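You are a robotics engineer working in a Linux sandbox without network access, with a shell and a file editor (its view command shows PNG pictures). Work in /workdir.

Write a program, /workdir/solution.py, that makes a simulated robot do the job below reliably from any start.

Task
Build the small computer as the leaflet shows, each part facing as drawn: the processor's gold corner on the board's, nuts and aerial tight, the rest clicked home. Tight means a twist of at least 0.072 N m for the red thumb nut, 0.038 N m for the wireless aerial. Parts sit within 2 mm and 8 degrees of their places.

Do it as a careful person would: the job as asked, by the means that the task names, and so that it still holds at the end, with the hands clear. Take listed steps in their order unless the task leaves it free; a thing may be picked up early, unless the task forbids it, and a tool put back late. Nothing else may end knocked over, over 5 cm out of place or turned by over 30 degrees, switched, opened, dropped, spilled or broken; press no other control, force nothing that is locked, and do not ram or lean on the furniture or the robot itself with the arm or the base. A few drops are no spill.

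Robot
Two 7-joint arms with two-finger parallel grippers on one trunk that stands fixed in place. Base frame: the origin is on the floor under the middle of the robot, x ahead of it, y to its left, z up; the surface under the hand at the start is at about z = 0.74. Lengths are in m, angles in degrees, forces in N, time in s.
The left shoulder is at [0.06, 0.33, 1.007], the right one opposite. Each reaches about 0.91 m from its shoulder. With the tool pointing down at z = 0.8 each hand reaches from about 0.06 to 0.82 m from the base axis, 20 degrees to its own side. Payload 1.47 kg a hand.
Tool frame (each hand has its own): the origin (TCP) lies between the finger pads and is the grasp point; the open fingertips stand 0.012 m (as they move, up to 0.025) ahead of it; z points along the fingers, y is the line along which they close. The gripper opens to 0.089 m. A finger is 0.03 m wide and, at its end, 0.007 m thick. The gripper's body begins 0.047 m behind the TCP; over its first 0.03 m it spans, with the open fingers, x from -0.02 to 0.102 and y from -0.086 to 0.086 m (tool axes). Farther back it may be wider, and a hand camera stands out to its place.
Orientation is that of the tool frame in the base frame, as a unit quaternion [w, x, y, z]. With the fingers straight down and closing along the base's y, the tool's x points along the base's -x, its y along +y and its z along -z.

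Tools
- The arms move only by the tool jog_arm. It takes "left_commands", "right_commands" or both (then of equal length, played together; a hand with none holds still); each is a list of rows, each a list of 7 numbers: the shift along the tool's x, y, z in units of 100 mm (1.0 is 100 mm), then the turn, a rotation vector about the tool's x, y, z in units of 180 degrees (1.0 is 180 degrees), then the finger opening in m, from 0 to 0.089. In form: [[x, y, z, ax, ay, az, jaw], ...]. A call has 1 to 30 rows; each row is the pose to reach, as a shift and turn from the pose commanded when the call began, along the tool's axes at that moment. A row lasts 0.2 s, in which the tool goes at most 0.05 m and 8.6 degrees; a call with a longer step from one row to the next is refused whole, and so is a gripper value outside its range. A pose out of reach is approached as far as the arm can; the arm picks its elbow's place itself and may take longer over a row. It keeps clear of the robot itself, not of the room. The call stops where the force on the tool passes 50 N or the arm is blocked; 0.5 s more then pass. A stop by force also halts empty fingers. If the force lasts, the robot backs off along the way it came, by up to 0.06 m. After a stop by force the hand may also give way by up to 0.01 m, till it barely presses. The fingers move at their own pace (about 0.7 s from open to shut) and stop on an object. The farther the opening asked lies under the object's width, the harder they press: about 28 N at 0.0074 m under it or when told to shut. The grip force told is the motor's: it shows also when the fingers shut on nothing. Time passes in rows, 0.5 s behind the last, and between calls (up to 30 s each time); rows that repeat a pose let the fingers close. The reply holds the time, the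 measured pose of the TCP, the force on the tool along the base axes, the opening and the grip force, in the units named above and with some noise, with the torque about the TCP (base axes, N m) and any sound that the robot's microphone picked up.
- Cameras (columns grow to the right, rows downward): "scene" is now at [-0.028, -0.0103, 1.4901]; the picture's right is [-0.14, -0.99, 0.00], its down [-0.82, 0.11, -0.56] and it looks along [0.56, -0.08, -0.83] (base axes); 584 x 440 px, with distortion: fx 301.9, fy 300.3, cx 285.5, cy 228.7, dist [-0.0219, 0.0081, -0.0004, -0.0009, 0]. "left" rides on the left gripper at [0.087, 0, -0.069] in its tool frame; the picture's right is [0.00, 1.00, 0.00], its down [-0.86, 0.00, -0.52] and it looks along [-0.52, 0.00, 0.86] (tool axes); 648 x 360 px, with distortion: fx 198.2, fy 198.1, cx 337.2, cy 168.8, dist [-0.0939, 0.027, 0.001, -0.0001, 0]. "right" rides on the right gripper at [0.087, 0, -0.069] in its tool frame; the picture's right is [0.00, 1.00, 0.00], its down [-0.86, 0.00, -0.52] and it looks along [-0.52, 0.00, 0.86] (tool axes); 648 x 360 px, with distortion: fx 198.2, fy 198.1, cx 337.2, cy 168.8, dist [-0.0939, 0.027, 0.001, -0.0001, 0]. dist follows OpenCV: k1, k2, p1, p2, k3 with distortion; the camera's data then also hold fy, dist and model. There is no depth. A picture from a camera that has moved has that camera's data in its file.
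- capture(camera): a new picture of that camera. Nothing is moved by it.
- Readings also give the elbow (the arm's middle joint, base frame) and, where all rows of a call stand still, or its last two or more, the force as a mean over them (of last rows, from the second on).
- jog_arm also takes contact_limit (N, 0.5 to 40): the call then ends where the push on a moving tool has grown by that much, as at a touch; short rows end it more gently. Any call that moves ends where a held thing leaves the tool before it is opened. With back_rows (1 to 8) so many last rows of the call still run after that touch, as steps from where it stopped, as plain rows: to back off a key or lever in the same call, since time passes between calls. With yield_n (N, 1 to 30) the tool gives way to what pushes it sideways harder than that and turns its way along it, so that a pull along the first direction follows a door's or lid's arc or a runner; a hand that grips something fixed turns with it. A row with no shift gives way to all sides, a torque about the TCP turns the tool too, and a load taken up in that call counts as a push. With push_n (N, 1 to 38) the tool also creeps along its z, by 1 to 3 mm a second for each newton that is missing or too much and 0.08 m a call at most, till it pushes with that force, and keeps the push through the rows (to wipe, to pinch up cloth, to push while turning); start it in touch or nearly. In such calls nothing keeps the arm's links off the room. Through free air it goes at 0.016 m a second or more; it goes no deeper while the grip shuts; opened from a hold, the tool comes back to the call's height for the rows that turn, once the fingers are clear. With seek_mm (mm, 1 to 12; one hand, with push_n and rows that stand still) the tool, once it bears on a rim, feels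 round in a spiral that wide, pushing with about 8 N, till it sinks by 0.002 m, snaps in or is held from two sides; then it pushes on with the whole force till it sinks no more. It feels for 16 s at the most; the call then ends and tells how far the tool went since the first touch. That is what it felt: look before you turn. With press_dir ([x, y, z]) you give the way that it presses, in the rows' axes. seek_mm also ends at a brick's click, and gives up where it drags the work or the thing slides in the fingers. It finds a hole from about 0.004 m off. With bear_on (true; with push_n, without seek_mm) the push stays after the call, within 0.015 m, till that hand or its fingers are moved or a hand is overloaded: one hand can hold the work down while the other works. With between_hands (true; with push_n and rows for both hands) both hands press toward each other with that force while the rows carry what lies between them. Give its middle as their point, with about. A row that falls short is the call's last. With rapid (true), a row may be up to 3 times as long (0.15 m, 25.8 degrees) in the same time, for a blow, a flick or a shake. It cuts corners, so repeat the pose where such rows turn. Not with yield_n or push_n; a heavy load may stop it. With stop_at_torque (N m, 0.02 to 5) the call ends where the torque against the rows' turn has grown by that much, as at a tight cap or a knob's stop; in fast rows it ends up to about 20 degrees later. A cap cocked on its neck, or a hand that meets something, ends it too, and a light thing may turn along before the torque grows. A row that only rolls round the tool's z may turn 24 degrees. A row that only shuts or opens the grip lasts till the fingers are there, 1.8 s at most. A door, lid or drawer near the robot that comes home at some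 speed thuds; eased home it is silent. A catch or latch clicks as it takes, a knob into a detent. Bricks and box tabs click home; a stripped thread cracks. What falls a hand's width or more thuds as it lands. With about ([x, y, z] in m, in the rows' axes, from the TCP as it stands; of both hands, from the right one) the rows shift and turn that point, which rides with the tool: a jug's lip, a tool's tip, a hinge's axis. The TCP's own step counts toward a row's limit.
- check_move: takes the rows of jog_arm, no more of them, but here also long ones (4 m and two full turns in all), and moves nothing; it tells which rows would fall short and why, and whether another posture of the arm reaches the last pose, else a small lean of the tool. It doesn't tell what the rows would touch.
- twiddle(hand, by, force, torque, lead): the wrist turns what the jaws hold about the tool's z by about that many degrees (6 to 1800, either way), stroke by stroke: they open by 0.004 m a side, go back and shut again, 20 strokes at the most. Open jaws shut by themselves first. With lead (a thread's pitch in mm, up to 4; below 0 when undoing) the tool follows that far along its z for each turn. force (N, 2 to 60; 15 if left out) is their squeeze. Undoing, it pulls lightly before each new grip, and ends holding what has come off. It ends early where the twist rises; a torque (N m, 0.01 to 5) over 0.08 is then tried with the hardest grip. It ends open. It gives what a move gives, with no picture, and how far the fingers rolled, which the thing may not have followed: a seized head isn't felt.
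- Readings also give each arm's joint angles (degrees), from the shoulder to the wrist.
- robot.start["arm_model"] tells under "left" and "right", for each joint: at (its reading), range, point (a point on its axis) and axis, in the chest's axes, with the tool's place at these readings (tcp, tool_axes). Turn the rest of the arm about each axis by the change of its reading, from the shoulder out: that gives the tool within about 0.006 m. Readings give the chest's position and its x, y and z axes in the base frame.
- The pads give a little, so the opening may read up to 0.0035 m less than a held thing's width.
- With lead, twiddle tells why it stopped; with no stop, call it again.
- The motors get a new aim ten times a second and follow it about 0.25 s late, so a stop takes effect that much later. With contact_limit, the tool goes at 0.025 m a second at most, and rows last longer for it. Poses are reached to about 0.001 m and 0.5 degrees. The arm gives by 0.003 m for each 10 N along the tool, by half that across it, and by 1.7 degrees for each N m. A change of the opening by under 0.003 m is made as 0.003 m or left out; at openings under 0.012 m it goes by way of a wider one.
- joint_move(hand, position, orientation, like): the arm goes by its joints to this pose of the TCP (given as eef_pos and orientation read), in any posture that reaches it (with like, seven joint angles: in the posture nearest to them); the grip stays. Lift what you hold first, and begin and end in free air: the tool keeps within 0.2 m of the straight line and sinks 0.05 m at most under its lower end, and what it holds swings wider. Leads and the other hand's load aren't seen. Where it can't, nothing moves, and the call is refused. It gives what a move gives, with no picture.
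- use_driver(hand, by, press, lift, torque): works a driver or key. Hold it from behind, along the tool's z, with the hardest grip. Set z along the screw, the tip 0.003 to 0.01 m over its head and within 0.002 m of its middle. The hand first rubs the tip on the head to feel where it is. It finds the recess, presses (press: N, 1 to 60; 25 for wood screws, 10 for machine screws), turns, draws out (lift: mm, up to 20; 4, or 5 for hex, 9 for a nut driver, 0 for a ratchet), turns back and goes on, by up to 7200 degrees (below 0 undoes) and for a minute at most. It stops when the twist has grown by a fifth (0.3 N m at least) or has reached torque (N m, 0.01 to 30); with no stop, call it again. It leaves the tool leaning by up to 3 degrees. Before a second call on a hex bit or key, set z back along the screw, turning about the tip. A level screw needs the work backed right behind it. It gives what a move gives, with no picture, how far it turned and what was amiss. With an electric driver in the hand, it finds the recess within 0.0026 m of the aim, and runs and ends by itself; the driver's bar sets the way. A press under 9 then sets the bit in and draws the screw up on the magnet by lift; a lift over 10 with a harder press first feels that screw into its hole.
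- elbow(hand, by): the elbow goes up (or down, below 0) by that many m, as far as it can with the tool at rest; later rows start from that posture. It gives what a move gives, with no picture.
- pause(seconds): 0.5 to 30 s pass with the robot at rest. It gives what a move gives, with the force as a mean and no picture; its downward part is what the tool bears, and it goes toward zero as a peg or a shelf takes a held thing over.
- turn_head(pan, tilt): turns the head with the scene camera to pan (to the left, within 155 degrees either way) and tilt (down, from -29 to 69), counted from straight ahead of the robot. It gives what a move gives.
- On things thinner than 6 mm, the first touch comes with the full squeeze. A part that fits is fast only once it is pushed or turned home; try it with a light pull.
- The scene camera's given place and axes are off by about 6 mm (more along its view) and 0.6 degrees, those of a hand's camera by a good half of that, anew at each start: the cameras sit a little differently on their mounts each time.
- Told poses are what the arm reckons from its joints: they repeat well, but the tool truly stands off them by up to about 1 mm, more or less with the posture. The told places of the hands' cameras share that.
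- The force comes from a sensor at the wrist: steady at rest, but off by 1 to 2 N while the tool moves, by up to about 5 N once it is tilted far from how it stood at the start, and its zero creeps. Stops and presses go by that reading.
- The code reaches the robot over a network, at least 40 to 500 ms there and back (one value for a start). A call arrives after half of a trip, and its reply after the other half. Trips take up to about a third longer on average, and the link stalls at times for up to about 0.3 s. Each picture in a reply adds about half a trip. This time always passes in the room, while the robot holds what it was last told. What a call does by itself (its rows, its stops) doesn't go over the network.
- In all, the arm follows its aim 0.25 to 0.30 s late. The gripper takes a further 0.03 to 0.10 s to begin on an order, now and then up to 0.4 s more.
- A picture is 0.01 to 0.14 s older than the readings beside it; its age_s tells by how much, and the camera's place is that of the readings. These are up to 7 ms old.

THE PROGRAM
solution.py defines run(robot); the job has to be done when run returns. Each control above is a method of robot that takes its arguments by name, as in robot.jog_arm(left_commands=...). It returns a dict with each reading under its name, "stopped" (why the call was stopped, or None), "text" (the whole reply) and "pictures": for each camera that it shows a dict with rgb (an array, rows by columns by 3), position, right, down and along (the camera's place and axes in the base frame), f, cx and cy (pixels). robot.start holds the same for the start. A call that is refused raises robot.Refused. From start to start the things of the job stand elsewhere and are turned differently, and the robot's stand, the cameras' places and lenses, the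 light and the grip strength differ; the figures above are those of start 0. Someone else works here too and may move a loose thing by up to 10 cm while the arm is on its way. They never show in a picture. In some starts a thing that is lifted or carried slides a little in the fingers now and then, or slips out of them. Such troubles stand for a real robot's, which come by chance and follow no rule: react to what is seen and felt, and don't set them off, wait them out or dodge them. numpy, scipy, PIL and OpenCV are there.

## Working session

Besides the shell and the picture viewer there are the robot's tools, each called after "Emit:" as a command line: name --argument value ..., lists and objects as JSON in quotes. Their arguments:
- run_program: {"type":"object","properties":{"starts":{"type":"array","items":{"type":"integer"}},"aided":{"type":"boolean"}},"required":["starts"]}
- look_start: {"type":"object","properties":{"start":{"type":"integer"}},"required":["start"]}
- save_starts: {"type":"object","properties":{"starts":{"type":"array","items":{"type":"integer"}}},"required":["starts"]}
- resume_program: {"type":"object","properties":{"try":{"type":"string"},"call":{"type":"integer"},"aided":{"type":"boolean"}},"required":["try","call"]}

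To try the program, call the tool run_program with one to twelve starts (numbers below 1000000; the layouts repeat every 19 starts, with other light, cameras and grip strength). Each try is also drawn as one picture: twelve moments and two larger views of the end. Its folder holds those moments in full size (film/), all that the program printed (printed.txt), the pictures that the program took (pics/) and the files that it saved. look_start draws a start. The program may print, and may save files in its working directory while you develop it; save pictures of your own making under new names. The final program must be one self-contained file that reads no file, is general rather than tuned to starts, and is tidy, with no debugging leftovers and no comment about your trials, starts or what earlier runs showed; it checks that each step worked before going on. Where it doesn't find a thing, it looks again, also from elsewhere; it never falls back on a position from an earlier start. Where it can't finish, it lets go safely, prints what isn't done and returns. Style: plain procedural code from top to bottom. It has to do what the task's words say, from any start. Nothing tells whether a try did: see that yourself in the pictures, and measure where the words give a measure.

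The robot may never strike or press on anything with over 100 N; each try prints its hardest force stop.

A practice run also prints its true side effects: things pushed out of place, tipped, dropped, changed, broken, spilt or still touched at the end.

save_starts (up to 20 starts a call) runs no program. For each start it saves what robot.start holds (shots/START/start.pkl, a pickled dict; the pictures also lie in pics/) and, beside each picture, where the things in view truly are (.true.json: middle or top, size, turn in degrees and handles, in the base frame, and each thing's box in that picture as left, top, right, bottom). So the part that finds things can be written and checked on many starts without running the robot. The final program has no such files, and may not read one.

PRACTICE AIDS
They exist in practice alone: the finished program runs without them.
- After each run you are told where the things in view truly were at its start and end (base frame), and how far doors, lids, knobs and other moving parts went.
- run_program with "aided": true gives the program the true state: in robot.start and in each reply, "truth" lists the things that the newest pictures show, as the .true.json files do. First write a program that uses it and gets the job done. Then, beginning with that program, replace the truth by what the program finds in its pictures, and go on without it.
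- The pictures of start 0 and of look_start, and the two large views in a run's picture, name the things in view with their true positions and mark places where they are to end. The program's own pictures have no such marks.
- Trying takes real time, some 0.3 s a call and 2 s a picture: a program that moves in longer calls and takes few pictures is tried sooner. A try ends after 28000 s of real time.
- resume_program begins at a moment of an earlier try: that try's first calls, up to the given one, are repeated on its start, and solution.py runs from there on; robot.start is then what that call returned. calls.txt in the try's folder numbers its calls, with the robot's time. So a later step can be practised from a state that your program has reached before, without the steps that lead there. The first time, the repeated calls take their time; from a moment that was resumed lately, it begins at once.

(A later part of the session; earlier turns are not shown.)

```bash
cd /workdir && cat src/e_motion.py src/f_world.py
```

```text
# ---------------------------------------------------------------- moving the arms

DOWN = turn(y=180)
WIDE_OPEN = 89.0
GIVE = np.array([0.15, 0.15, 0.3])
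MOUNT = shift(87, 0, -69) @ turn(y=-31.17) @ turn(z=90)


def new_hand(robot, name):
    hand = {"robot": robot, "name": name, "side": 1 if name == "left" else -1, "opening": WIDE_OPEN,
            "camera": {"mount": MOUNT, "error": np.eye(4), "gains": np.ones(3)}, "holds": None}
    note_readings(hand, robot.start)
    return hand


def note_readings(hand, reply):
    name = hand["name"]
    hand["pose"] = shift(*(1000 * np.array(reply[name + "_eef_pos"])))
    hand["pose"][:3, :3] = Rotation.from_quat(np.roll(reply[name + "_orientation"], -1)).as_matrix()
    hand["width"] = 1000 * reply[name + "_width"]
    hand["force"] = np.array(reply[name + "_force"]) @ hand["pose"][:3, :3]
    hand["torque"] = np.array(reply[name + "_wrist_torque"]) @ hand["pose"][:3, :3]
    hand["aim"] = hand["pose"] @ shift(*(-GIVE * hand["force"]))
    hand["reply"] = reply  # DEV


def pointing(position, yaw, lean=(0.0, 0.0)):
    """The tool pointing down, turned about the vertical and then leant about a level axis."""
    return shift(*position) @ turn(*lean) @ turn(z=yaw) @ DOWN


def easiest_yaw(hand, position):
    """The yaw at which the wrist is in the middle of its range."""
    return np.degrees(np.arctan2(position[1] - 330 * hand["side"], position[0] - 60)) + 177 * hand["side"]


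def wrist_angles(hand, pose):
    """The yaw, within the wrist's range, and the lean of a tool pose."""
    axis = np.cross([0, 0, -1], pose[:3, 2])
    lean = axis / (length(axis) + 1e-12) * np.degrees(np.arctan2(length(axis), -pose[2, 2]))
    middle = easiest_yaw(hand, apply(pose, [0, 0, -200]))
    return np.r_[middle + wrap(heading(turn(*-lean) @ pose @ DOWN) - middle), lean[:2]]


def line_to(hand, start, goal, step):
    """Poses for one row each along a straight line, slower at both ends."""
    first, last = (np.r_[pose[:3, 3], wrist_angles(hand, pose)] for pose in (start, goal))
    way = last - first
    count = int(np.ceil(max(length(way[:3]) / step, length(way[3:]) / 7.5, 0.1)))
    shares = [1.0] if count < 2 else np.r_[np.arange(0.5, count), count] / count
    return [pointing(at[:3], at[3], at[4:]) for at in first + np.outer(shares, way)]


def play(hand, path, **options):
    """Runs tool poses as rows, which count from the pose that the arm last aimed at. Gives the last reply."""
    for first in range(0, len(path), 22):
        part, before = path[first:first + 22], hand["pose"]
        rows = [[*(to_six(inverse(hand["aim"]) @ pose) / np.repeat([100, 180], 3)).tolist(), hand["opening"] / 1000]
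                for pose in part]
        reply = hand["robot"].jog_arm(**{hand["name"] + "_commands": rows}, **options)
        note_readings(hand, reply)
        log_move(hand, part[-1], options, reply)  # DEV
        miss = to_six(inverse(hand["aim"]) @ part[-1])
        faith = 0.7 if length(to_six(inverse(before) @ hand["pose"])) > 2 else 1
        hand["aim"] = hand["aim"] @ from_six(faith * miss * (abs(miss) < np.repeat([1.5, 0.8], 3)))
        if reply["stopped"]:
            break
    return reply


def move(hand, *goals, step=45.0, rest=0, **options):
    """Moves through the goals in straight lines and stays for a number of rows."""
    path = []
    for start, goal in zip((hand["aim"], *goals), goals):
        path += line_to(hand, start, goal, step)
    reply = play(hand, path + path[-1:] * rest, **options)
    if "left the tool" in str(reply["stopped"]) and not hand["holds"]:
        return move(hand, *goals, step=step, rest=rest, **options)
    return reply


def set_opening(hand, opening):
    hand["opening"] = float(np.clip(opening, 0, WIDE_OPEN))
    return play(hand, [hand["aim"]] * 2)


def push(hand, force):
    """Pushes along the tool for a second. Tells whether something clicked."""
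    reply = play(hand, [hand["pose"] @ shift(z=-GIVE[2] * hand["force"][2])] * 5, push_n=force)
    return clicked(reply)


def clicked(reply):
    return any(sound in str(reply.get("heard")) for sound in ("snap", "click"))


def relax(hand):
    """Gives way till the tool hardly presses on anything."""
    for _ in range(3):
        if length(hand["force"]) > 4:
            move(hand, hand["pose"], step=5, rest=1)


def wrist_strain(hand, pose):
    """How far the wrist is from the middle of its range at a pose."""
    return abs(wrist_angles(hand, pose)[0] - easiest_yaw(hand, apply(pose, [0, 0, -200])))


def take_view(hand):
    picture = hand["robot"].capture(camera=hand["name"])["pictures"][hand["name"]]
    log_view(hand, picture)  # DEV
    told = shift(*(1000 * np.array(picture["position"])))
    told[:3, :3] = Rotation.from_matrix(np.c_[picture["right"], picture["down"], picture["along"]]).as_matrix()
    return make_view({"picture": picture, "told": told, "reading": hand["pose"], "opening": hand["width"]},
                     hand["camera"])


# ---------------------------------------------------------------- keeping track of the things on the table

CAMERA_BOX = box(20, 104, -17, 17, -130, -56)
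LOOSE = ["processor", "graphics card", "fan", "heat sink", *[f"{kind} {n}" for kind in ("nut", "spacer") for n in "1234"]]


def kind_of(name):
    return name.rstrip(" 1234")


def shape_of(name):
    return SHAPES[kind_of(name)]


def things_but(job, *names):
    """The shapes and poses of all known things but the named ones."""
    return [(shape_of(name), pose) for name, pose in job["poses"].items() if name not in names]


def things_near(job, name):
    """The things that may hide a part of the named one."""
    shape, pose = shape_of(name), job["poses"][name]
    return [thing for thing in things_but(job, name) if clearance(shape[:1], pose, [thing]) < 100]


def hand_shape(job, hand):
    """The gripper with its camera and what it holds, in the tool's frame."""
    if hand["holds"]:
        return gripper_shape(hand["width"]) + [CAMERA_BOX] + placed(shape_of(hand["holds"]), hand["load"])
    return gripper_shape(hand["opening"]) + gripper_shape(hand["width"]) + [CAMERA_BOX]


def still_holds(job, hand):
    """Notes where the hand's load is, or where it was lost."""
    name = hand["holds"]
    if name:
        job["poses"][name] = hand["pose"] @ hand["load"]
        if hand["width"] < hand["opening"] + 0.9:
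            log("LOST", name)  # DEV
            hand["holds"] = None
            forget(job, name)
    return hand["holds"] is not None


def forget(job, name):
    job["last seen"][name] = job["poses"].pop(name)[:3, 3]
    job["rides on"].pop(name, None)


def travel(job, hand, goal):
    """Goes up, across and down to the goal, as low as the things on the way allow. Tells whether it got there."""
    shape, others = hand_shape(job, hand), things_but(job, hand["holds"], other_hand(job, hand)["holds"])
    way = [hand["aim"], *line_to(hand, hand["aim"], goal, 25)]
    height = TABLE + 50 + max(pose[2, 3] - corners_of(shape, pose)[:, 2].min() for pose in way)
    room = min(18, clearance(shape, way[0], others) - 2, clearance(shape, way[-1], others) - 2)
    for pose in way:
        while height < TABLE + 400 and clearance(shape, at_height(pose, height), others) < max(room, 8):
            height += 15
    start, end = (at_height(pose, max(height, pose[2, 3])) for pose in (way[0], goal))
    reply = move(hand, start, end, rest=1)
    if not reply["stopped"] and height > goal[2, 3]:
        reply = move(hand, goal, step=15, rest=1, contact_limit=8)
    still_holds(job, hand)
    return not reply["stopped"]


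def park(job, hand):
    goal = pointing([300, 500 * hand["side"], TABLE + 320], 150 * hand["side"])
    if length((hand["pose"] - goal)[:3, 3]) > 20:
        travel(job, hand, goal)


def other_hand(job, hand):
    return job["hands"][hand is job["hands"][0]]


def view_from_above(job, hand, point, height, yaw):
    """A view that looks nearly straight down at a point of the table."""
    park(job, other_hand(job, hand))
    if not hand["holds"]:
        hand["opening"] = WIDE_OPEN
    travel(job, hand, pointing([*point[:2], TABLE + height], yaw) @ turn(y=20))
    return take_view(hand)


def survey(job, hand, offset):
    """Views of the hand's half of the table."""
    return [view_from_above(job, hand, (x + offset, hand["side"] * (y + 2 * offset)), 310, 90 * hand["side"])
            for x, y in [(330, 360), (560, 360), (560, 100), (330, 100)]]


def resting_poses(kind):
    rests, step, span = RESTS[kind]
    return [shift(z=TABLE) @ turn(z=yaw) @ rest for rest in rests for yaw in range(0, span, step)]


def fit_loose(job, name, views, span):
    """Fits a thing that lies within a span of its noted pose to the views. Tells whether it is there."""
    kind, pose, others = kind_of(name), job["poses"][name], things_near(job, name)
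    middle = shift(*corners_of(SHAPES[kind], pose).mean(0))
    shape = placed(SHAPES[kind], inverse(middle) @ pose)
    turns = [0] if kind in ROUND or span < 3 else range(-6, 7, 3)
    propped = kind == "graphics card" or (kind in ("heat sink", "fan") and clearance(SHAPES[kind], pose, others) < 1)
    rise, lean = (3, 4) if propped else (0.4, 0.1)
    found = search(shape, [middle @ turn(z=yaw) for yaw in turns], views, lattice(1, span, span, 0), others)
    found, edges = refine(shape, found, views, [3, 3, rise, lean, lean, 0.01 if kind in ROUND else 4], others, 1.5)
    colours = likeness(shape, found, views, others)
    log("fit", name, to_six(inverse(middle) @ found), "edges %.2f colours %.2f" % (edges, colours))  # DEV
    if edges + colours > 0.9:
        job["poses"][name] = found @ inverse(middle) @ pose
    return edges + colours > 0.9


def nearest_views(views, pose, count):
    return sorted(views, key=lambda view: length((view["pose"] - pose)[:2, 3]))[:count]


def find_fixtures(job, views):
    """Notes the leaflet, the board on its stand and the holder with its parts."""
    chart = new_chart(views, 6)
    for name in ("leaflet", "board", "holder"):
        pose, score = spot(chart, LOOKS.get(name, SHAPES[name]), resting_poses(name))[0]
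        if name not in job["poses"] and score > 0.5:
            job["poses"][name] = pose
            if name != "leaflet":
                fit_loose(job, name, nearest_views(views, pose, 4), 7)
            riders = {"leaflet": {}, "board": {"stand": np.eye(4)}, "holder": IN_HOLDER}[name]
            job["poses"].update({rider: job["poses"][name] @ place for rider, place in riders.items()})
            job["rides on"].update(dict.fromkeys(riders if name == "holder" else (), name))


def find_loose(job, views, **area):
    """Notes those of the loose parts that aren't known and that the views show."""
    for kind, names in itertools.groupby([name for name in LOOSE if name not in job["poses"]], kind_of):
        chart = new_chart(views, 3, things_but(job, "holder"), **area)
        candidates = spot(chart, SHAPES[kind], resting_poses(kind), 8)
        log("spot", kind, [(pose[:2, 3].round().tolist(), round(float(score), 2)) for pose, score in candidates])  # DEV
        for name in names:
            while name not in job["poses"] and candidates and candidates[0][1] > 0.45:
                job["poses"][name] = pose = candidates.pop(0)[0]
                if not fit_loose(job, name, nearest_views(views, pose, 3), 5):
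                    del job["poses"][name]


def calibrate(job, hand):
    """Learns how the hand's camera truly sits, from views all round the frame."""
    park(job, other_hand(job, hand))
    middle, views = job["poses"]["frame"][:3, 3], []
    for yaw, lean, height in [(-120, 0, 120), (-60, 25, 150), (0, 0, 100), (60, 25, 150), (120, 0, 75)]:
        yaw = easiest_yaw(hand, middle) + yaw * hand["side"]
        travel(job, hand, pointing(middle + [0, 0, height], yaw) @ turn(y=lean))
        views.append(take_view(hand))
    mount = MOUNT @ from_six(np.median([to_six(inverse(view["reading"] @ MOUNT) @ view["told"]) for view in views], 0))
    error, pose, edges = camera_error(SHAPES["frame"], job["poses"]["frame"], views)
    log("calibrated", hand["name"], to_six(error), to_six(pose), edges, mount[:3, 3])  # DEV
    if edges > 0.7:
        hand["camera"].update(error=error, mount=mount)
        job["poses"]["frame"] = pose
    return edges > 0.7


def take_stock(job):
    """Looks over the table, calibrates both hand cameras and notes where everything is."""
    surveys = [survey(job, hand, 0) for hand in job["hands"]]

    def best_views():
        return [make_view(view, hand["camera"]) for hand, views in zip(job["hands"], surveys) for view in views]
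    for hand, views in zip(job["hands"], surveys):
        hand["camera"]["gains"] = hand["camera"]["gains"] * colour_balance(views)
    job["poses"]["frame"] = spot(new_chart(best_views(), 6), SHAPES["frame"], resting_poses("frame"))[0][0]
    if not all(calibrate(job, hand) for hand in job["hands"][::-1]):
        return False
    find_fixtures(job, best_views())
    find_loose(job, best_views())
    return True


def group_of(job, base):
    """The frame or the holder with the parts that ride on it."""
    return [base, *[name for name, under in job["rides on"].items() if under == base]]


def shape_of_group(job, names):
    back = inverse(job["poses"][names[0]])
    return [solid for name in names for solid in placed(shape_of(name), back @ job["poses"][name])]


def carry_group(job, base, motion):
    for name in group_of(job, base):
        job["poses"][name] = motion @ job["poses"][name]


def fit_group(job, base, views):
    """Fits the frame or the holder, with what rides on it, to the views. Tells whether it is there."""
    names, pose = group_of(job, base), job["poses"][base]
    fitted = [name for name in names if base == "holder" or name in ("frame", "board")]
    shape = shape_of_group(job, fitted)
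    others = [thing for thing in things_but(job, *fitted) if clearance(shape[:1], pose, [thing]) < 150]
    level = shift(*pose[:2, 3], TABLE) @ turn(z=heading(pose)) @ RESTS[base][0][0]
    found = search(shape, [level @ turn(z=yaw) for yaw in (-2, 0, 2)], views, lattice(1, 8, 8, 0), others)
    found, edges = refine(shape, found, views, [3, 3, 0.6, 0.2, 0.2, 2], others, 1.5)
    log("group", base, to_six(inverse(level) @ found), "edges %.2f" % edges)  # DEV
    if edges > 0.5:
        carry_group(job, base, found @ inverse(pose))
    return edges > 0.5


def views_round(job, hand, place):
    point = [np.clip(place[0], 300, 560), place[1]]
    return [view_from_above(job, hand, point, 220, easiest_yaw(hand, point) + yaw) for yaw in (-80, 80)]


def look_again(job, name):
    """Looks for a part whose place isn't known: first where it was last seen, then over the whole table."""
    if name in job["last seen"]:
        place = job["last seen"][name]
        find_loose(job, views_round(job, job["hands"][int(place[1] < 0)], place), middle=place, span=(170, 170))
    if name not in job["poses"]:
        find_loose(job, [view for hand in job["hands"] for view in survey(job, hand, 20)])
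    return name in job["poses"]


def find_frame_again(job, hand):
    """Looks for the frame round its noted place. Tells whether it was found."""
    pose, names = job["poses"]["frame"], group_of(job, "frame")
    views = views_round(job, hand, pose[:3, 3])
    chart = new_chart(views, 6, middle=pose[:2, 3], span=(300, 300))
    found = spot(chart, shape_of_group(job, names), resting_poses("frame"))[0][0]
    carry_group(job, "frame", found @ inverse(pose))
    return fit_group(job, "frame", views)
```

```bash
cd /workdir && cat src/g_pick.py src/h_job.py; cat dev/devlog.py dev/mk.py dev/lg.sh
```

```text
# ---------------------------------------------------------------- choosing grips

FINGER_ROOM = 5.0


def fitting_grips(kind):
    """The grips with which a part is fitted, as the tool's pose in the part's frame and the width."""
    return [(pointing([x, y, tips + tip_depth(width)], yaw + flip) @ shift(slide), width)
            for x, y, tips, yaw, width in GRIPS[kind] for flip in (0, 180)
            for slide in ((0, -9, 9) if kind == "spacer" else (0,))]


def lying_grips(kind, pose):
    """Grips for a part that lies in some other way than it is fitted, each with how shaky it is."""
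    floor = max(corners_of(SHAPES[kind], pose)[:, 2].min(), TABLE)
    for (point, axis, width), flip, lean, slide in itertools.product(PINCHES[kind], (1, -1), (0, -20, 20), (0, -9, 9)):
        across = flip * pose[:3, axis]
        if abs(across[2]) < 0.5:
            upright = shift(*apply(pose, point))
            level = np.cross([0, 0, 1], across) / length(across[:2])
            upright[:3, :3] = np.c_[level, across, np.cross(level, across)]
            for depth in (7, 4.5, 3, 1.7):
                tool = upright @ turn(y=lean) @ shift(slide, 0, depth - tip_depth(width))
                fingers = gripper_shape(width + 2)
                if corners_of(fingers, tool)[:, 2].min() > floor and clearance(fingers, tool, [(SHAPES[kind], pose)]) > 0.7:
                    yield inverse(pose) @ tool, width, abs(slide) / 6 + abs(lean) / 8 + 6 / depth
                    break


def reach_cost(hand, pose):
    """How awkward a tool pose is for the arm."""
    away = length(apply(pose, [0, 0, -200])[:2] - [60, 330 * hand["side"]])
    strain = wrist_strain(hand, pose)
    return strain / 100 + max(strain - 145, 0) + max(away - 560, 0) / 25 + max(away - 720, 190 - away, 0) / 5


def open_hand(width):
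    return gripper_shape(min(width + 2 * FINGER_ROOM, WIDE_OPEN)) + [CAMERA_BOX]


def crowding(pose, width, others):
    """How close the open gripper comes to other things at a pose."""
    shape = open_hand(width)
    gaps = [clearance(shape, pose, [thing]) for thing in others]
    return sum(max(12 - gap, 0) / 3 + 5 * max(1.5 - gap, 0) for gap in gaps)


def things_round(job, name, pose):
    """The things but the named one that a hand may meet at a pose."""
    return [thing for thing in things_but(job, name) if clearance(shape_of(name)[:1], pose, [thing]) < 130]


def seat_turns(name):
    return range(0, 360, 20) if kind_of(name) in ROUND else (0, 180) if name == "heat sink" else (0,)


def fitting_costs(job, name, seat, grip, width):
    """For each hand, how awkward it is to fit the part with this grip."""
    seated = job["poses"]["frame"] @ seat
    tools = [seated @ turn(z=yaw) @ grip for yaw in seat_turns(name)]
    tight = 0 if kind_of(name) in ROUND else crowding(tools[0], width - 4, things_round(job, name, seated))
    return [tight + length(grip[:2, 3]) / 3 + min(reach_cost(hand, tool) for tool in tools) for hand in job["hands"]]


def taking_costs(job, tool, width, others):
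    """For each hand, how awkward it is to take a part at this tool pose."""
    tight = crowding(tool, width, others)
    return [tight + reach_cost(hand, tool) + length(to_six(inverse(hand["pose"]) @ tool)) / 400 for hand in job["hands"]]


def meeting_pose(giver, grip, next_grip, place):
    """The pose of a part that changes hands, in which each tool leans in from its own side."""
    up, left = -grip[:3, 2] - next_grip[:3, 2], giver["side"] * (next_grip[:3, 2] - grip[:3, 2])
    pose = shift(*place)
    pose[:3, :3] = [axis / length(axis) for axis in (np.cross(left, up), left, up)]
    return pose @ shift(*-(grip + next_grip)[:3, 3] / 2)


def plan_pick(job, name, seat):
    """The best way to take a part: the hand, its grip and width, and the other hand's if it has to change hands."""
    kind, pose = kind_of(name), job["poses"][name]
    others, plans = things_round(job, name, pose), []
    fittings = [(grip, width, fitting_costs(job, name, seat, grip, width)) for grip, width in fitting_grips(kind)]
    if pose[2, 2] > 0.8:
        for grip, width, costs in fittings:
            for hand, taking, fitting in zip(job["hands"], taking_costs(job, pose @ grip, width, others), costs):
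                plans.append((taking + fitting, hand, grip, width, None))
    else:
        for grip, width, shaky in lying_grips(kind, pose):
            takings = taking_costs(job, pose @ grip, width, others)
            for next_grip, next_width, costs in fittings:
                tight = crowding(next_grip, next_width, [(open_hand(width), grip)])
                for hand, taking, fitting in zip(job["hands"], takings, costs[::-1]):
                    meeting = meeting_pose(hand, grip, next_grip, (430, 0, TABLE))
                    reach = reach_cost(hand, meeting @ grip) + reach_cost(other_hand(job, hand), meeting @ next_grip)
                    plans.append((shaky + taking + tight + reach + fitting, hand, grip, width, (next_grip, next_width)))
    plan = min(plans, key=lambda plan: plan[0])
    log("plan", name, plan[1]["name"], "cost %.1f" % plan[0], plan[3], wrist_angles(plan[1], pose @ plan[2]), plan[2][:3, 3])  # DEV
    return plan[1:]


# ---------------------------------------------------------------- picking up


def turn_fan_as_drawn(job, view):
    """Notes which of its four sides the fan turns where, by its seven blades."""
    angles = np.radians(np.arange(0, 360, 3))
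    ring = np.vstack([np.c_[radius * np.cos(angles), radius * np.sin(angles), 0 * angles + 11] for radius in (14, 17)])
    colour = sample(view["image"], pixels_of(view, apply(job["poses"]["fan"], ring))[None])[0]
    phase = np.degrees(np.angle((colour[:, 2] - colour[:, 0]) @ np.exp(7j * np.tile(angles, 2)))) / 7
    yaw = min((0, 90, 180, 270), key=lambda yaw: abs(wrap(phase - yaw - 1.3, 360 / 7)))
    log("fan phase", phase, yaw, wrap(phase - yaw - 1.3, 360 / 7))  # DEV
    job["poses"]["fan"] = job["poses"]["fan"] @ turn(z=yaw)


def hover_over(job, name, grip, width):
    """The tool pose short of a grip from which the camera sees the part before the fingers."""
    depth = tip_depth(width) - corners_of(shape_of(name), inverse(grip))[:, 2].min()
    return job["poses"][name] @ grip @ shift(z=-depth - 22)


def close_on(job, hand, name, grip, width):
    """Moves from the hover onto the part and shuts the fingers, or else draws back. Tells whether they hold it."""
    goal, hover = job["poses"][name] @ grip, hover_over(job, name, grip, width)
    move(hand, hover @ shift(z=12), goal, step=5, rest=1, contact_limit=5)
    miss = to_six(inverse(hand["pose"]) @ goal)
    if length(miss) < 2.5:
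        set_opening(hand, width - 12)
        log("closed", name, hand["width"], width, miss, hand["force"])  # DEV
        if max(width - 4, 0.9) < hand["width"] < width + 2:
            hand.update(holds=name, load=from_six(miss * [1, 0, 1, 0, 1, 0]) @ inverse(grip), held_width=hand["width"])
            job["rides on"].pop(name, None)
            return True
        set_opening(hand, width + 2 * FINGER_ROOM)
    move(hand, hover, step=10)
    return False


def let_go(job, hand, rise):
    """Opens the fingers and draws back."""
    relax(hand)
    if not other_hand(job, hand)["holds"]:
        still_holds(job, hand)
    hand["holds"] = None
    set_opening(hand, hand["held_width"] + 8)
    move(hand, hand["aim"] @ shift(z=-rise), step=15, rest=1)


def pick_up(job, name, seat):
    """Looks at a part closely and takes it. Gives the hand that holds it ready for fitting, if any."""
    looked = False
    for _ in range(6):
        if name not in job["poses"] and not look_again(job, name):
            return None
        hand, grip, width, next_hold = plan_pick(job, name, seat)
        hover = hover_over(job, name, grip, width)
        if looked and length(to_six(inverse(hand["pose"]) @ hover)) < 8:
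            if not close_on(job, hand, name, grip, width):
                return None
            move(hand, shift(z=30) @ hand["aim"], step=10)
            if not still_holds(job, hand):
                return None
            return change_hands(job, hand, *next_hold) if next_hold else hand
        park(job, other_hand(job, hand))
        hand["opening"] = min(width + 2 * FINGER_ROOM, WIDE_OPEN)
        travel(job, hand, hover)
        view = take_view(hand)
        looked = fit_group(job, "holder", [view]) if name in job["rides on"] else fit_loose(job, name, [view], 6)
        if not looked:
            forget(job, name)
        elif name == "fan":
            turn_fan_as_drawn(job, view)
    return None


def check_load(job, hand, view):
    """Measures how the held part sits in the fingers."""
    name = hand["holds"]
    pads = shift(z=tip_depth(hand["width"]) - 8)
    shape = placed(shape_of(name), inverse(pads) @ hand["load"])
    leeway = [2, 1, 2, 2, 3, 1] if name == "board" else [1.5, 0.3, 1, 0.3, 2, 0.3]
    found, edges = refine(shape, view["tool"] @ pads, [view], leeway)
    slip = inverse(view["tool"] @ pads) @ found
    log("load", name, to_six(slip), "edges %.2f colours %.2f" % (edges, likeness(shape, found, [view])), hand["width"])  # DEV
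    if name == "board" or (name == "graphics card" and hand["width"] > 20):
        hand["load"] = pads @ slip @ inverse(pads) @ hand["load"]
    job["poses"][name] = view["tool"] @ hand["load"]


def change_hands(job, giver, grip, width):
    """Passes the held part to the other hand over a clear place. Gives that hand if it holds the part."""
    name, taker = giver["holds"], other_hand(job, giver)
    held, others = inverse(giver["load"]), things_but(job, name)

    def cost(pose):
        room = clearance(shape_of(name), at_height(pose, TABLE), others)
        return (reach_cost(giver, pose @ held) + crowding(pose @ held, giver["width"], others) - min(room, 80) / 20
                + reach_cost(taker, pose @ grip) + crowding(pose @ grip, width, others))
    meetings = [meeting_pose(giver, held, grip, place) for place in lattice(60, 120, 240, 0) + [430, 0, TABLE + 130]]
    if travel(job, giver, min(meetings, key=cost) @ held):
        check_load(job, giver, take_view(giver))
        taker["opening"] = width + 3 * FINGER_ROOM
        travel(job, taker, hover_over(job, name, grip, width))
        view, pose = take_view(taker), job["poses"][name]
        shape = shape_of(name) + placed(gripper_shape(giver["width"]), inverse(giver["load"]))
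        shape = shape[:-12] + [solid if k in (2, 7) else faint(solid) for k, solid in enumerate(shape[-12:])]
        found, edges = refine(shape, search(shape, [pose], [view], lattice(1, 3, 3, 3)), [view], [2, 2, 2, 0.4, 0.4, 0.4])
        log("meeting", to_six(inverse(pose) @ found), edges)  # DEV
        job["poses"][name] = found
        if close_on(job, taker, name, grip, width):
            let_go(job, giver, 70)
            park(job, giver)
            return taker
    return None


# ---------------------------------------------------------------- fitting

PROBES = [(1.6, 0), (-1.6, 0), (0, 1.6), (0, -1.6), (3.2, 0), (-3.2, 0), (1.6, 1.6), (1.6, -1.6), (-1.6, 1.6), (-1.6, -1.6)]


def bring_over(job, hand, seat, entry):
    """Carries the held part to just over its seat. Gives the tool's pose with the part seated, if it got there."""
    name = hand["holds"]

    def tool_at(yaw):
        return job["poses"]["frame"] @ seat @ turn(z=yaw) @ inverse(hand["load"])

    def cost(yaw):
        tool = tool_at(yaw)
        tight = crowding(shift(z=4) @ tool, hand["width"], things_round(job, name, tool))
        if kind_of(name) in TWISTS:
            return tight + reach_cost(hand, tool) + wrist_strain(hand, tool @ turn(z=100)) / 20
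        return tight + reach_cost(hand, tool) - tool[:2, 0] @ (tool - job["poses"]["frame"])[:2, 3] / 100
    for _ in range(3):
        yaw = min(seat_turns(name), key=cost)
        travel(job, hand, shift(z=entry + 14) @ tool_at(yaw))
        if not hand["holds"]:
            break
        view = take_view(hand)
        check_load(job, hand, view)
        if fit_group(job, "frame", [view]):
            return tool_at(yaw)
        find_frame_again(job, hand)
    return None


def height_over(hand, tool):
    return hand["pose"][2, 3] - tool[2, 3]


def lower_onto(hand, tool, entry):
    """Brings the held part down on its seat from just above, till it bears on something."""
    above = shift(z=entry + 2.5) @ tool
    move(hand, at_height(hand["aim"], max(hand["aim"][2, 3], above[2, 3])), above, step=4, rest=1)
    move(hand, shift(z=-1) @ tool, step=1.5, contact_limit=3)


def slide_in(hand, tool, entry):
    """Leans lightly on a part that bears on its seat's rim. Tells whether it is past the rim."""
    if height_over(hand, tool) > entry - 2.5:
        push(hand, 4)
    log("fed", to_six(inverse(tool) @ hand["pose"]), hand["force"], hand["torque"])  # DEV
    return height_over(hand, tool) < entry - 2.5


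def start_thread(hand, tool, entry):
    """Gives the held part half a turn under a light push. Tells whether it then withstands a light pull."""
    log("fed", to_six(inverse(tool) @ hand["pose"]), hand["force"], hand["torque"])  # DEV
    for _ in range(2):
        play(hand, [hand["aim"] @ turn(z=angle) for angle in range(10, 101, 10)], push_n=3)
    bearing = hand["pose"]
    move(hand, shift(z=1.5) @ bearing, rest=2)
    caught = hand["force"][2] > 1.2
    log("pulled", to_six(inverse(tool) @ hand["pose"]), hand["force"])  # DEV
    move(hand, bearing, rest=1)
    return caught


def feed_in(job, hand, tool, entry, enter):
    """Tries to enter the held part at its seat, then at places round it. Tells whether it entered."""
    lower_onto(hand, tool, entry)
    if enter(hand, tool, entry):
        return still_holds(job, hand)
    away = -1 if hand["torque"][1] > 0 else 1
    for x, y in PROBES:
        if not still_holds(job, hand):
            return False
        lower_onto(hand, tool @ shift(away * x, y), entry)
        if enter(hand, tool, entry):
            return still_holds(job, hand)
    return False


def tighten(hand, twist):
    """Screws the held part down till the twist is reached twice running. Tells whether it was."""
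    tight = 0
    for _ in range(8):
        reply = hand["robot"].twiddle(hand=hand["name"], by=1800, force=25, torque=twist, lead=0.7)
        note_readings(hand, reply)
        log_move(hand, hand["pose"], "twiddle stop", reply)  # DEV
        tight = tight + 1 if "rose to the torque" in str(reply["stopped"]) else 0
        if tight == 2:
            break
    hand.update(holds=None, opening=hand["width"])
    return tight == 2


def push_home(hand, tool):
    """Pushes harder and harder till the part clicks or the fingers slide. Tells whether it clicked."""
    for force in (12, 24, 38):
        if push(hand, force):
            return True
        if height_over(hand, tool) < -2.5:
            break
    return False


def touch_top(job, hand, name, along):
    """Sets the fingertips on top of a part in its seat. Gives the tool's pose at which the part is home."""
    opening = max(hand["held_width"] - 13, 0)
    top = apply(job["poses"][name], TOPS[kind_of(name)])
    tool = pointing(top, wrist_angles(hand, hand["aim"])[0]) @ shift(along, 0 if opening else 3.7, -tip_depth(opening))
    move(hand, at_height(hand["aim"], tool[2, 3] + 20), shift(z=20) @ tool, step=10)
    set_opening(hand, opening)
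    move(hand, shift(z=-2) @ tool, step=3, contact_limit=3)
    log("touched", to_six(inverse(tool) @ hand["pose"]), hand["force"], hand["torque"])  # DEV
    return tool


def seen_seated(job, hand, name):
    """Tells whether a picture shows the part in its seat."""
    view = take_view(hand)
    fit_group(job, "frame", [view])
    pose, others = job["poses"][name], things_near(job, name)
    found, edges = refine(shape_of(name), pose, [view], [1, 1, 1, 2, 2, 0.01 if kind_of(name) in ROUND else 2], others)
    log("seated", name, to_six(inverse(pose) @ found), "edges %.2f colours %.2f" % (edges, likeness(shape_of(name), pose, [view], others)))  # DEV
    return True


def fit_part(job, hand, seat, entry):
    """Fits the held part. Tells whether it is home."""
    name, kind = hand["holds"], kind_of(hand["holds"])
    tool = bring_over(job, hand, seat, entry)
    if tool is None:
        return False
    if name == "processor":
        lower_onto(hand, tool, entry)
    elif not feed_in(job, hand, tool, entry, start_thread if kind in TWISTS else slide_in):
        return False
    home = tighten(hand, TWISTS[kind]) if kind in TWISTS else kind not in TOPS or (name != "processor" and push_home(hand, tool))
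    log("home", home, to_six(inverse(tool) @ hand["pose"]), hand["force"])  # DEV
    let_go(job, hand, 45)
    job["poses"][name], job["rides on"][name] = job["poses"]["frame"] @ seat, "frame"
    seen_seated(job, hand, name)
    if kind in TOPS and not home and name != "processor":
        home = push_home(hand, touch_top(job, hand, name, 0))
        relax(hand)
        move(hand, shift(z=30) @ hand["aim"], step=10)
    return True


def run(robot):
    job = {"hands": [new_hand(robot, "left"), new_hand(robot, "right")], "poses": {}, "rides on": {}, "last seen": {}}
    job = resumed(job, robot)  # DEV
    if not job["poses"]:
        take_stock(job)
    for number, (kind, seat, entry) in enumerate(STEPS):
        if skip_step(job, number, kind): continue  # DEV
        name = [name for name in [*LOOSE, *IN_HOLDER, "board"] if kind_of(name) == kind and job["rides on"].get(name) != "frame"][0]
        for _ in range(3):
            hand = pick_up(job, name, seat)
            if hand and fit_part(job, hand, seat, entry):
                break
            if any(hand["holds"] for hand in job["hands"]): return  # DEV
        else:
            print("Not done:", name)
            return

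import pickle, time, os
np.set_printoptions(suppress=True, linewidth=200, precision=2)
LOG = {"n": 0, "tag": "", "t": 0, "calls": 0}
def log(*a):
    with open("log.txt", "a") as f: print("%6.1f c%d" % (LOG["t"], LOG["calls"]), *a, file=f)
def log_view(hand, picture):
    d = dict(picture, cam=hand["name"], camera=dict(hand["camera"]), pose=hand["pose"], read={k: v for k, v in hand["reply"].items() if k not in ("pictures", "truth", "arm_model")},
             poses=dict(LOG["job"]["poses"]), rides=dict(LOG["job"]["rides on"]), holds=hand["holds"], load=hand.get("load"), truth=LOG.get("truth"))
    pickle.dump(d, open("snap_%03d_%s.pkl" % (LOG["n"], LOG["tag"]), "wb")); log("view", LOG["n"], hand["name"]); LOG["n"] += 1
def log_move(hand, goal, options, reply):
    extra = {k: v for k, v in reply.items() if not k.startswith(("left", "right", "text", "truth", "time", "chest", "head", "pictures", "stopped in")) and v is not None}
    if "stopped" in extra: extra["stopped"] = extra["stopped"].split("; the commanded")[0][8:]
    log("  mv", hand["name"][0], goal[:3, 3].round(1), "err", to_six(inverse(goal) @ hand["pose"]), "F", hand["force"], "w %.1f" % hand["width"], options or "", extra or "")
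class Counted:
    def __init__(s, r): s.r = r; s.start = r.start; s.Refused = r.Refused
    def __getattr__(s, n):
        def f(**k):
            LOG["calls"] += 1
            r = getattr(s.r, n)(**k); LOG["t"] = r.get("time", LOG["t"]); LOG["truth"] = r.get("truth")
            with open("texts.txt", "a") as o: print("c%d" % LOG["calls"], n, r["text"], file=o)
            return r
        return f
def strip(job): return dict(job, hands=[{k: v for k, v in h.items() if k not in ("robot", "reply")} for h in job["hands"]])
def mark(job, what, extra={}):
    log("MARK", what); pickle.dump((strip(job), {k: v for k, v in extra.items() if k not in ("job", "hand")}), open("mark_%d.pkl" % LOG["calls"], "wb"))
def resumed(job, robot):
    if RESUME:
        import base64, zlib
        job, LOG["extra"] = pickle.loads(zlib.decompress(base64.b64decode(RESUME[1]))); LOG["calls"] = RESUME[0]
        for h in job["hands"]: note_readings(h, robot.start)
        if "seats" in job:
            LOG["extra"] = {"number": len(job["seats"]) - 1}
            job["rides on"] = {**dict.fromkeys(IN_HOLDER, "holder"), **{n: "frame" for n in job.pop("seats") if n != "frame"}}; job["last seen"] = {}
    for h in job["hands"]: h["robot"] = Counted(robot)
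    LOG["job"] = job
    return job
SKIP = ()
def skip_step(job, number, kind):
    if number < LOG.get("extra", {}).get("number", 0) or kind in SKIP or number in SKIP: return True
    LOG["tag"] = kind.replace(" ", "_"); mark(job, "step %d %s" % (number, kind), {"number": number})
import sys,glob,re,base64,zlib
# mk.py            dev build;  mk.py RUN CALL [extra.py]  dev build that resumes;  mk.py final
a=sys.argv[1:]; parts=[open(f).read() for f in sorted(glob.glob('/workdir/src/*.py'))]
if a==['final']:
    s=''.join(l for l in ''.join(parts).splitlines(True) if '# DEV' not in l)
else:
    extra=[open(x).read() for x in a if x.endswith('.py')]; a=[x for x in a if not x.endswith('.py')]
    r=(int(a[1]),base64.b64encode(zlib.compress(open(f'/workdir/runs/{a[0]}/mark_{a[1]}.pkl','rb').read())).decode()) if a else None
    s=parts[0]+f'\nRESUME={r!r}\n'+open('/workdir/dev/devlog.py').read()+''.join(parts[1:]+extra)
compile(s,'s','exec'); open('/workdir/solution.py','w').write(s); print(len(s.splitlines()),'lines')
#!/bin/bash
# lg.sh RUN [from-call] [to-call]: the log without plain moves (ALL=1: with)
awk -v f=${2:-0} -v t=${3:-99999} -v all=${ALL:-0} '{c=substr($2,2)+0} c>=f && c<=t && (all || !/ view / && (!/  mv/ || (/stop|heard/ && !/contact_limit.: 3.*as much as/)))' /workdir/runs/$1/log.txt | sed -e "s/the force on the tool changed by as much as was asked/contact/; s/^ *[0-9.]* //; s/  */ /g; s/\[ /[/g; s/ \]/]/g; s/'//g; s/edges /e/; s/colours /c/; s/\(\.[0-9]\)[0-9]\+\([] ]\)/\1\2/g" | cut -c1-${W:-230}
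```

View /workdir/start0/pics/000_scene.png

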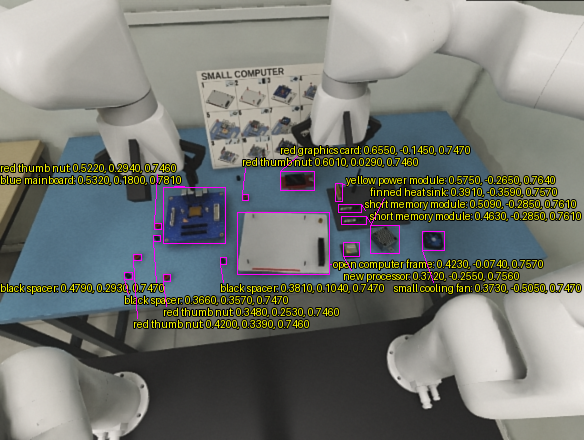

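```bash
cd /workdir; ls runs pics dev; ls runs/020_start3 | head -30; W=260 dev/lg.sh 020_start3 264
```

```text
dev:
base0.py
c1.py
c2.py
cal.pkl
cal0.py
devlog.py
e1.py
e2.py
e3.py
e4.py
e5.py
e6.py
f1.py
f2.py
f3.py
f4.py
g.py
lg.sh
meas.py
mk.py
s1.py
s2.py
s3.py
sf.py
show.py
t1.py
t2.py
t3.py
x1.py
x2.py

pics:
a.png
b.png
c.png
leaf0.png
leaf1.png
leaf2.png
left.png
m0.png
m1.png
m2.png
m3.png
right.png

runs:
002_start1
003_start0
004_start3
005_start3
006_start3
007_start3
008_start3
009_start0
009_start1
009_start2
009_start4
009_start5
009_start6
009_start7
009_start8
009_start9
010_start3
011_start3
012_start3
013_start3
014_start3
015_start3
016_start3
017_start3
018_start3
019_start3
020_start3
calls.txt
film
film.png
log.txt
mark_177.pkl
mark_196.pkl
mark_216.pkl
mark_236.pkl
mark_264.pkl
pics
printed.txt
snap_000_fan.pkl
snap_001_fan.pkl
snap_002_fan.pkl
snap_003_memory.pkl
snap_004_memory.pkl
snap_005_memory.pkl
snap_006_memory.pkl
snap_007_memory.pkl
snap_008_memory.pkl
snap_009_graphics_card.pkl
snap_010_graphics_card.pkl
snap_011_graphics_card.pkl
snap_012_graphics_card.pkl
snap_013_graphics_card.pkl
snap_014_power_module.pkl
snap_015_power_module.pkl
solution.py
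texts.txt
c264 group frame [0.1 -0.1 0.7 0.0 0.3 -0.0] e0.81
c264 seated graphics card [-0.3 0.1 -0.1 -0.0 0.0 -0.1] e0.7 c0.46
c264 MARK step 15 power module
c264 plan power module right cost 20.0 8.6 [-180.2 0.1 0.0] [0.7 0. 41.5]
c268 group holder [-0.5 0.2 0.4 -0.1 0.1 0.1] e0.69
c268 plan power module right cost 19.0 8.6 [-180.0 0.1 0.1] [0.7 0. 41.5]
c270 closed power module 8.4 8.6 [-0.3 0.1 0.1 -0. 0.1 0.0] [0.4 0.2 -0.2]
c273 load power module [0. -0.0 0.1 0.0 -0.2 -0.0] e0.4 c0.7 8.4
c273 group frame [-0.4 -0.6 -0.3 -0.1 0.2 -0.2] e0.71
c276 fed [0.1 -0.2 -7.4 -0.0 0.0 -0.0] [-0.7 1.3 -3.9] [-0.0 -0.0 -0.0]
c279 fed [0.6 -0.2 -7.7 0.0 -0.1 -0.0] [-1.9 1.2 -3.6] [-0.0 -0.1 -0.0]
c282 fed [-1.2 0.2 -10.6 0.0 -0.1 -0.0] [-0.1 0.7 -3.1] [-0. -0.2 -0.0]
c285 fed [-0.0 0.8 -10.5 0.0 -0.1 -0.0] [-0.1 0.7 -3.2] [-0.0 -0.1 -0.0]
c288 fed [-0.0 -2.7 -10.6 0.0 -0.1 -0.0] [0.9 0.7 -2.5] [0.0 -0.0 -0.0]
c291 fed [3.2 -0.7 -10.2 -0.0 0.4 0.0] [-0.8 1.6 -5.5] [-0.0 0.0 0.0]
c294 fed [-2.9 -1.5 -10.6 -0.0 0.1 0.0] [0.9 0.6 -3.2] [-0.0 -0.1 -0.0]
c297 fed [0.3 0.0 -8.3 0.2 0.1 0.0] [-0.4 -1.9 -2.4] [0.1 -0.0 -0.0]
c300 fed [1.6 -3.3 -10.5 0.0 0.1 0.0] [0.8 0.9 -2.6] [0.0 -0.0 -0.0]
c303 fed [-1.4 0.1 -10.6 0.0 0.1 0.0] [0.9 0.8 -2.8] [-0.0 -0.1 -0.0]
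c306 fed [-2.1 -3.4 -10.6 0.0 0.0 0.0] [-0.0 0.7 -3.1] [-0. -0.1 -0.0]
```

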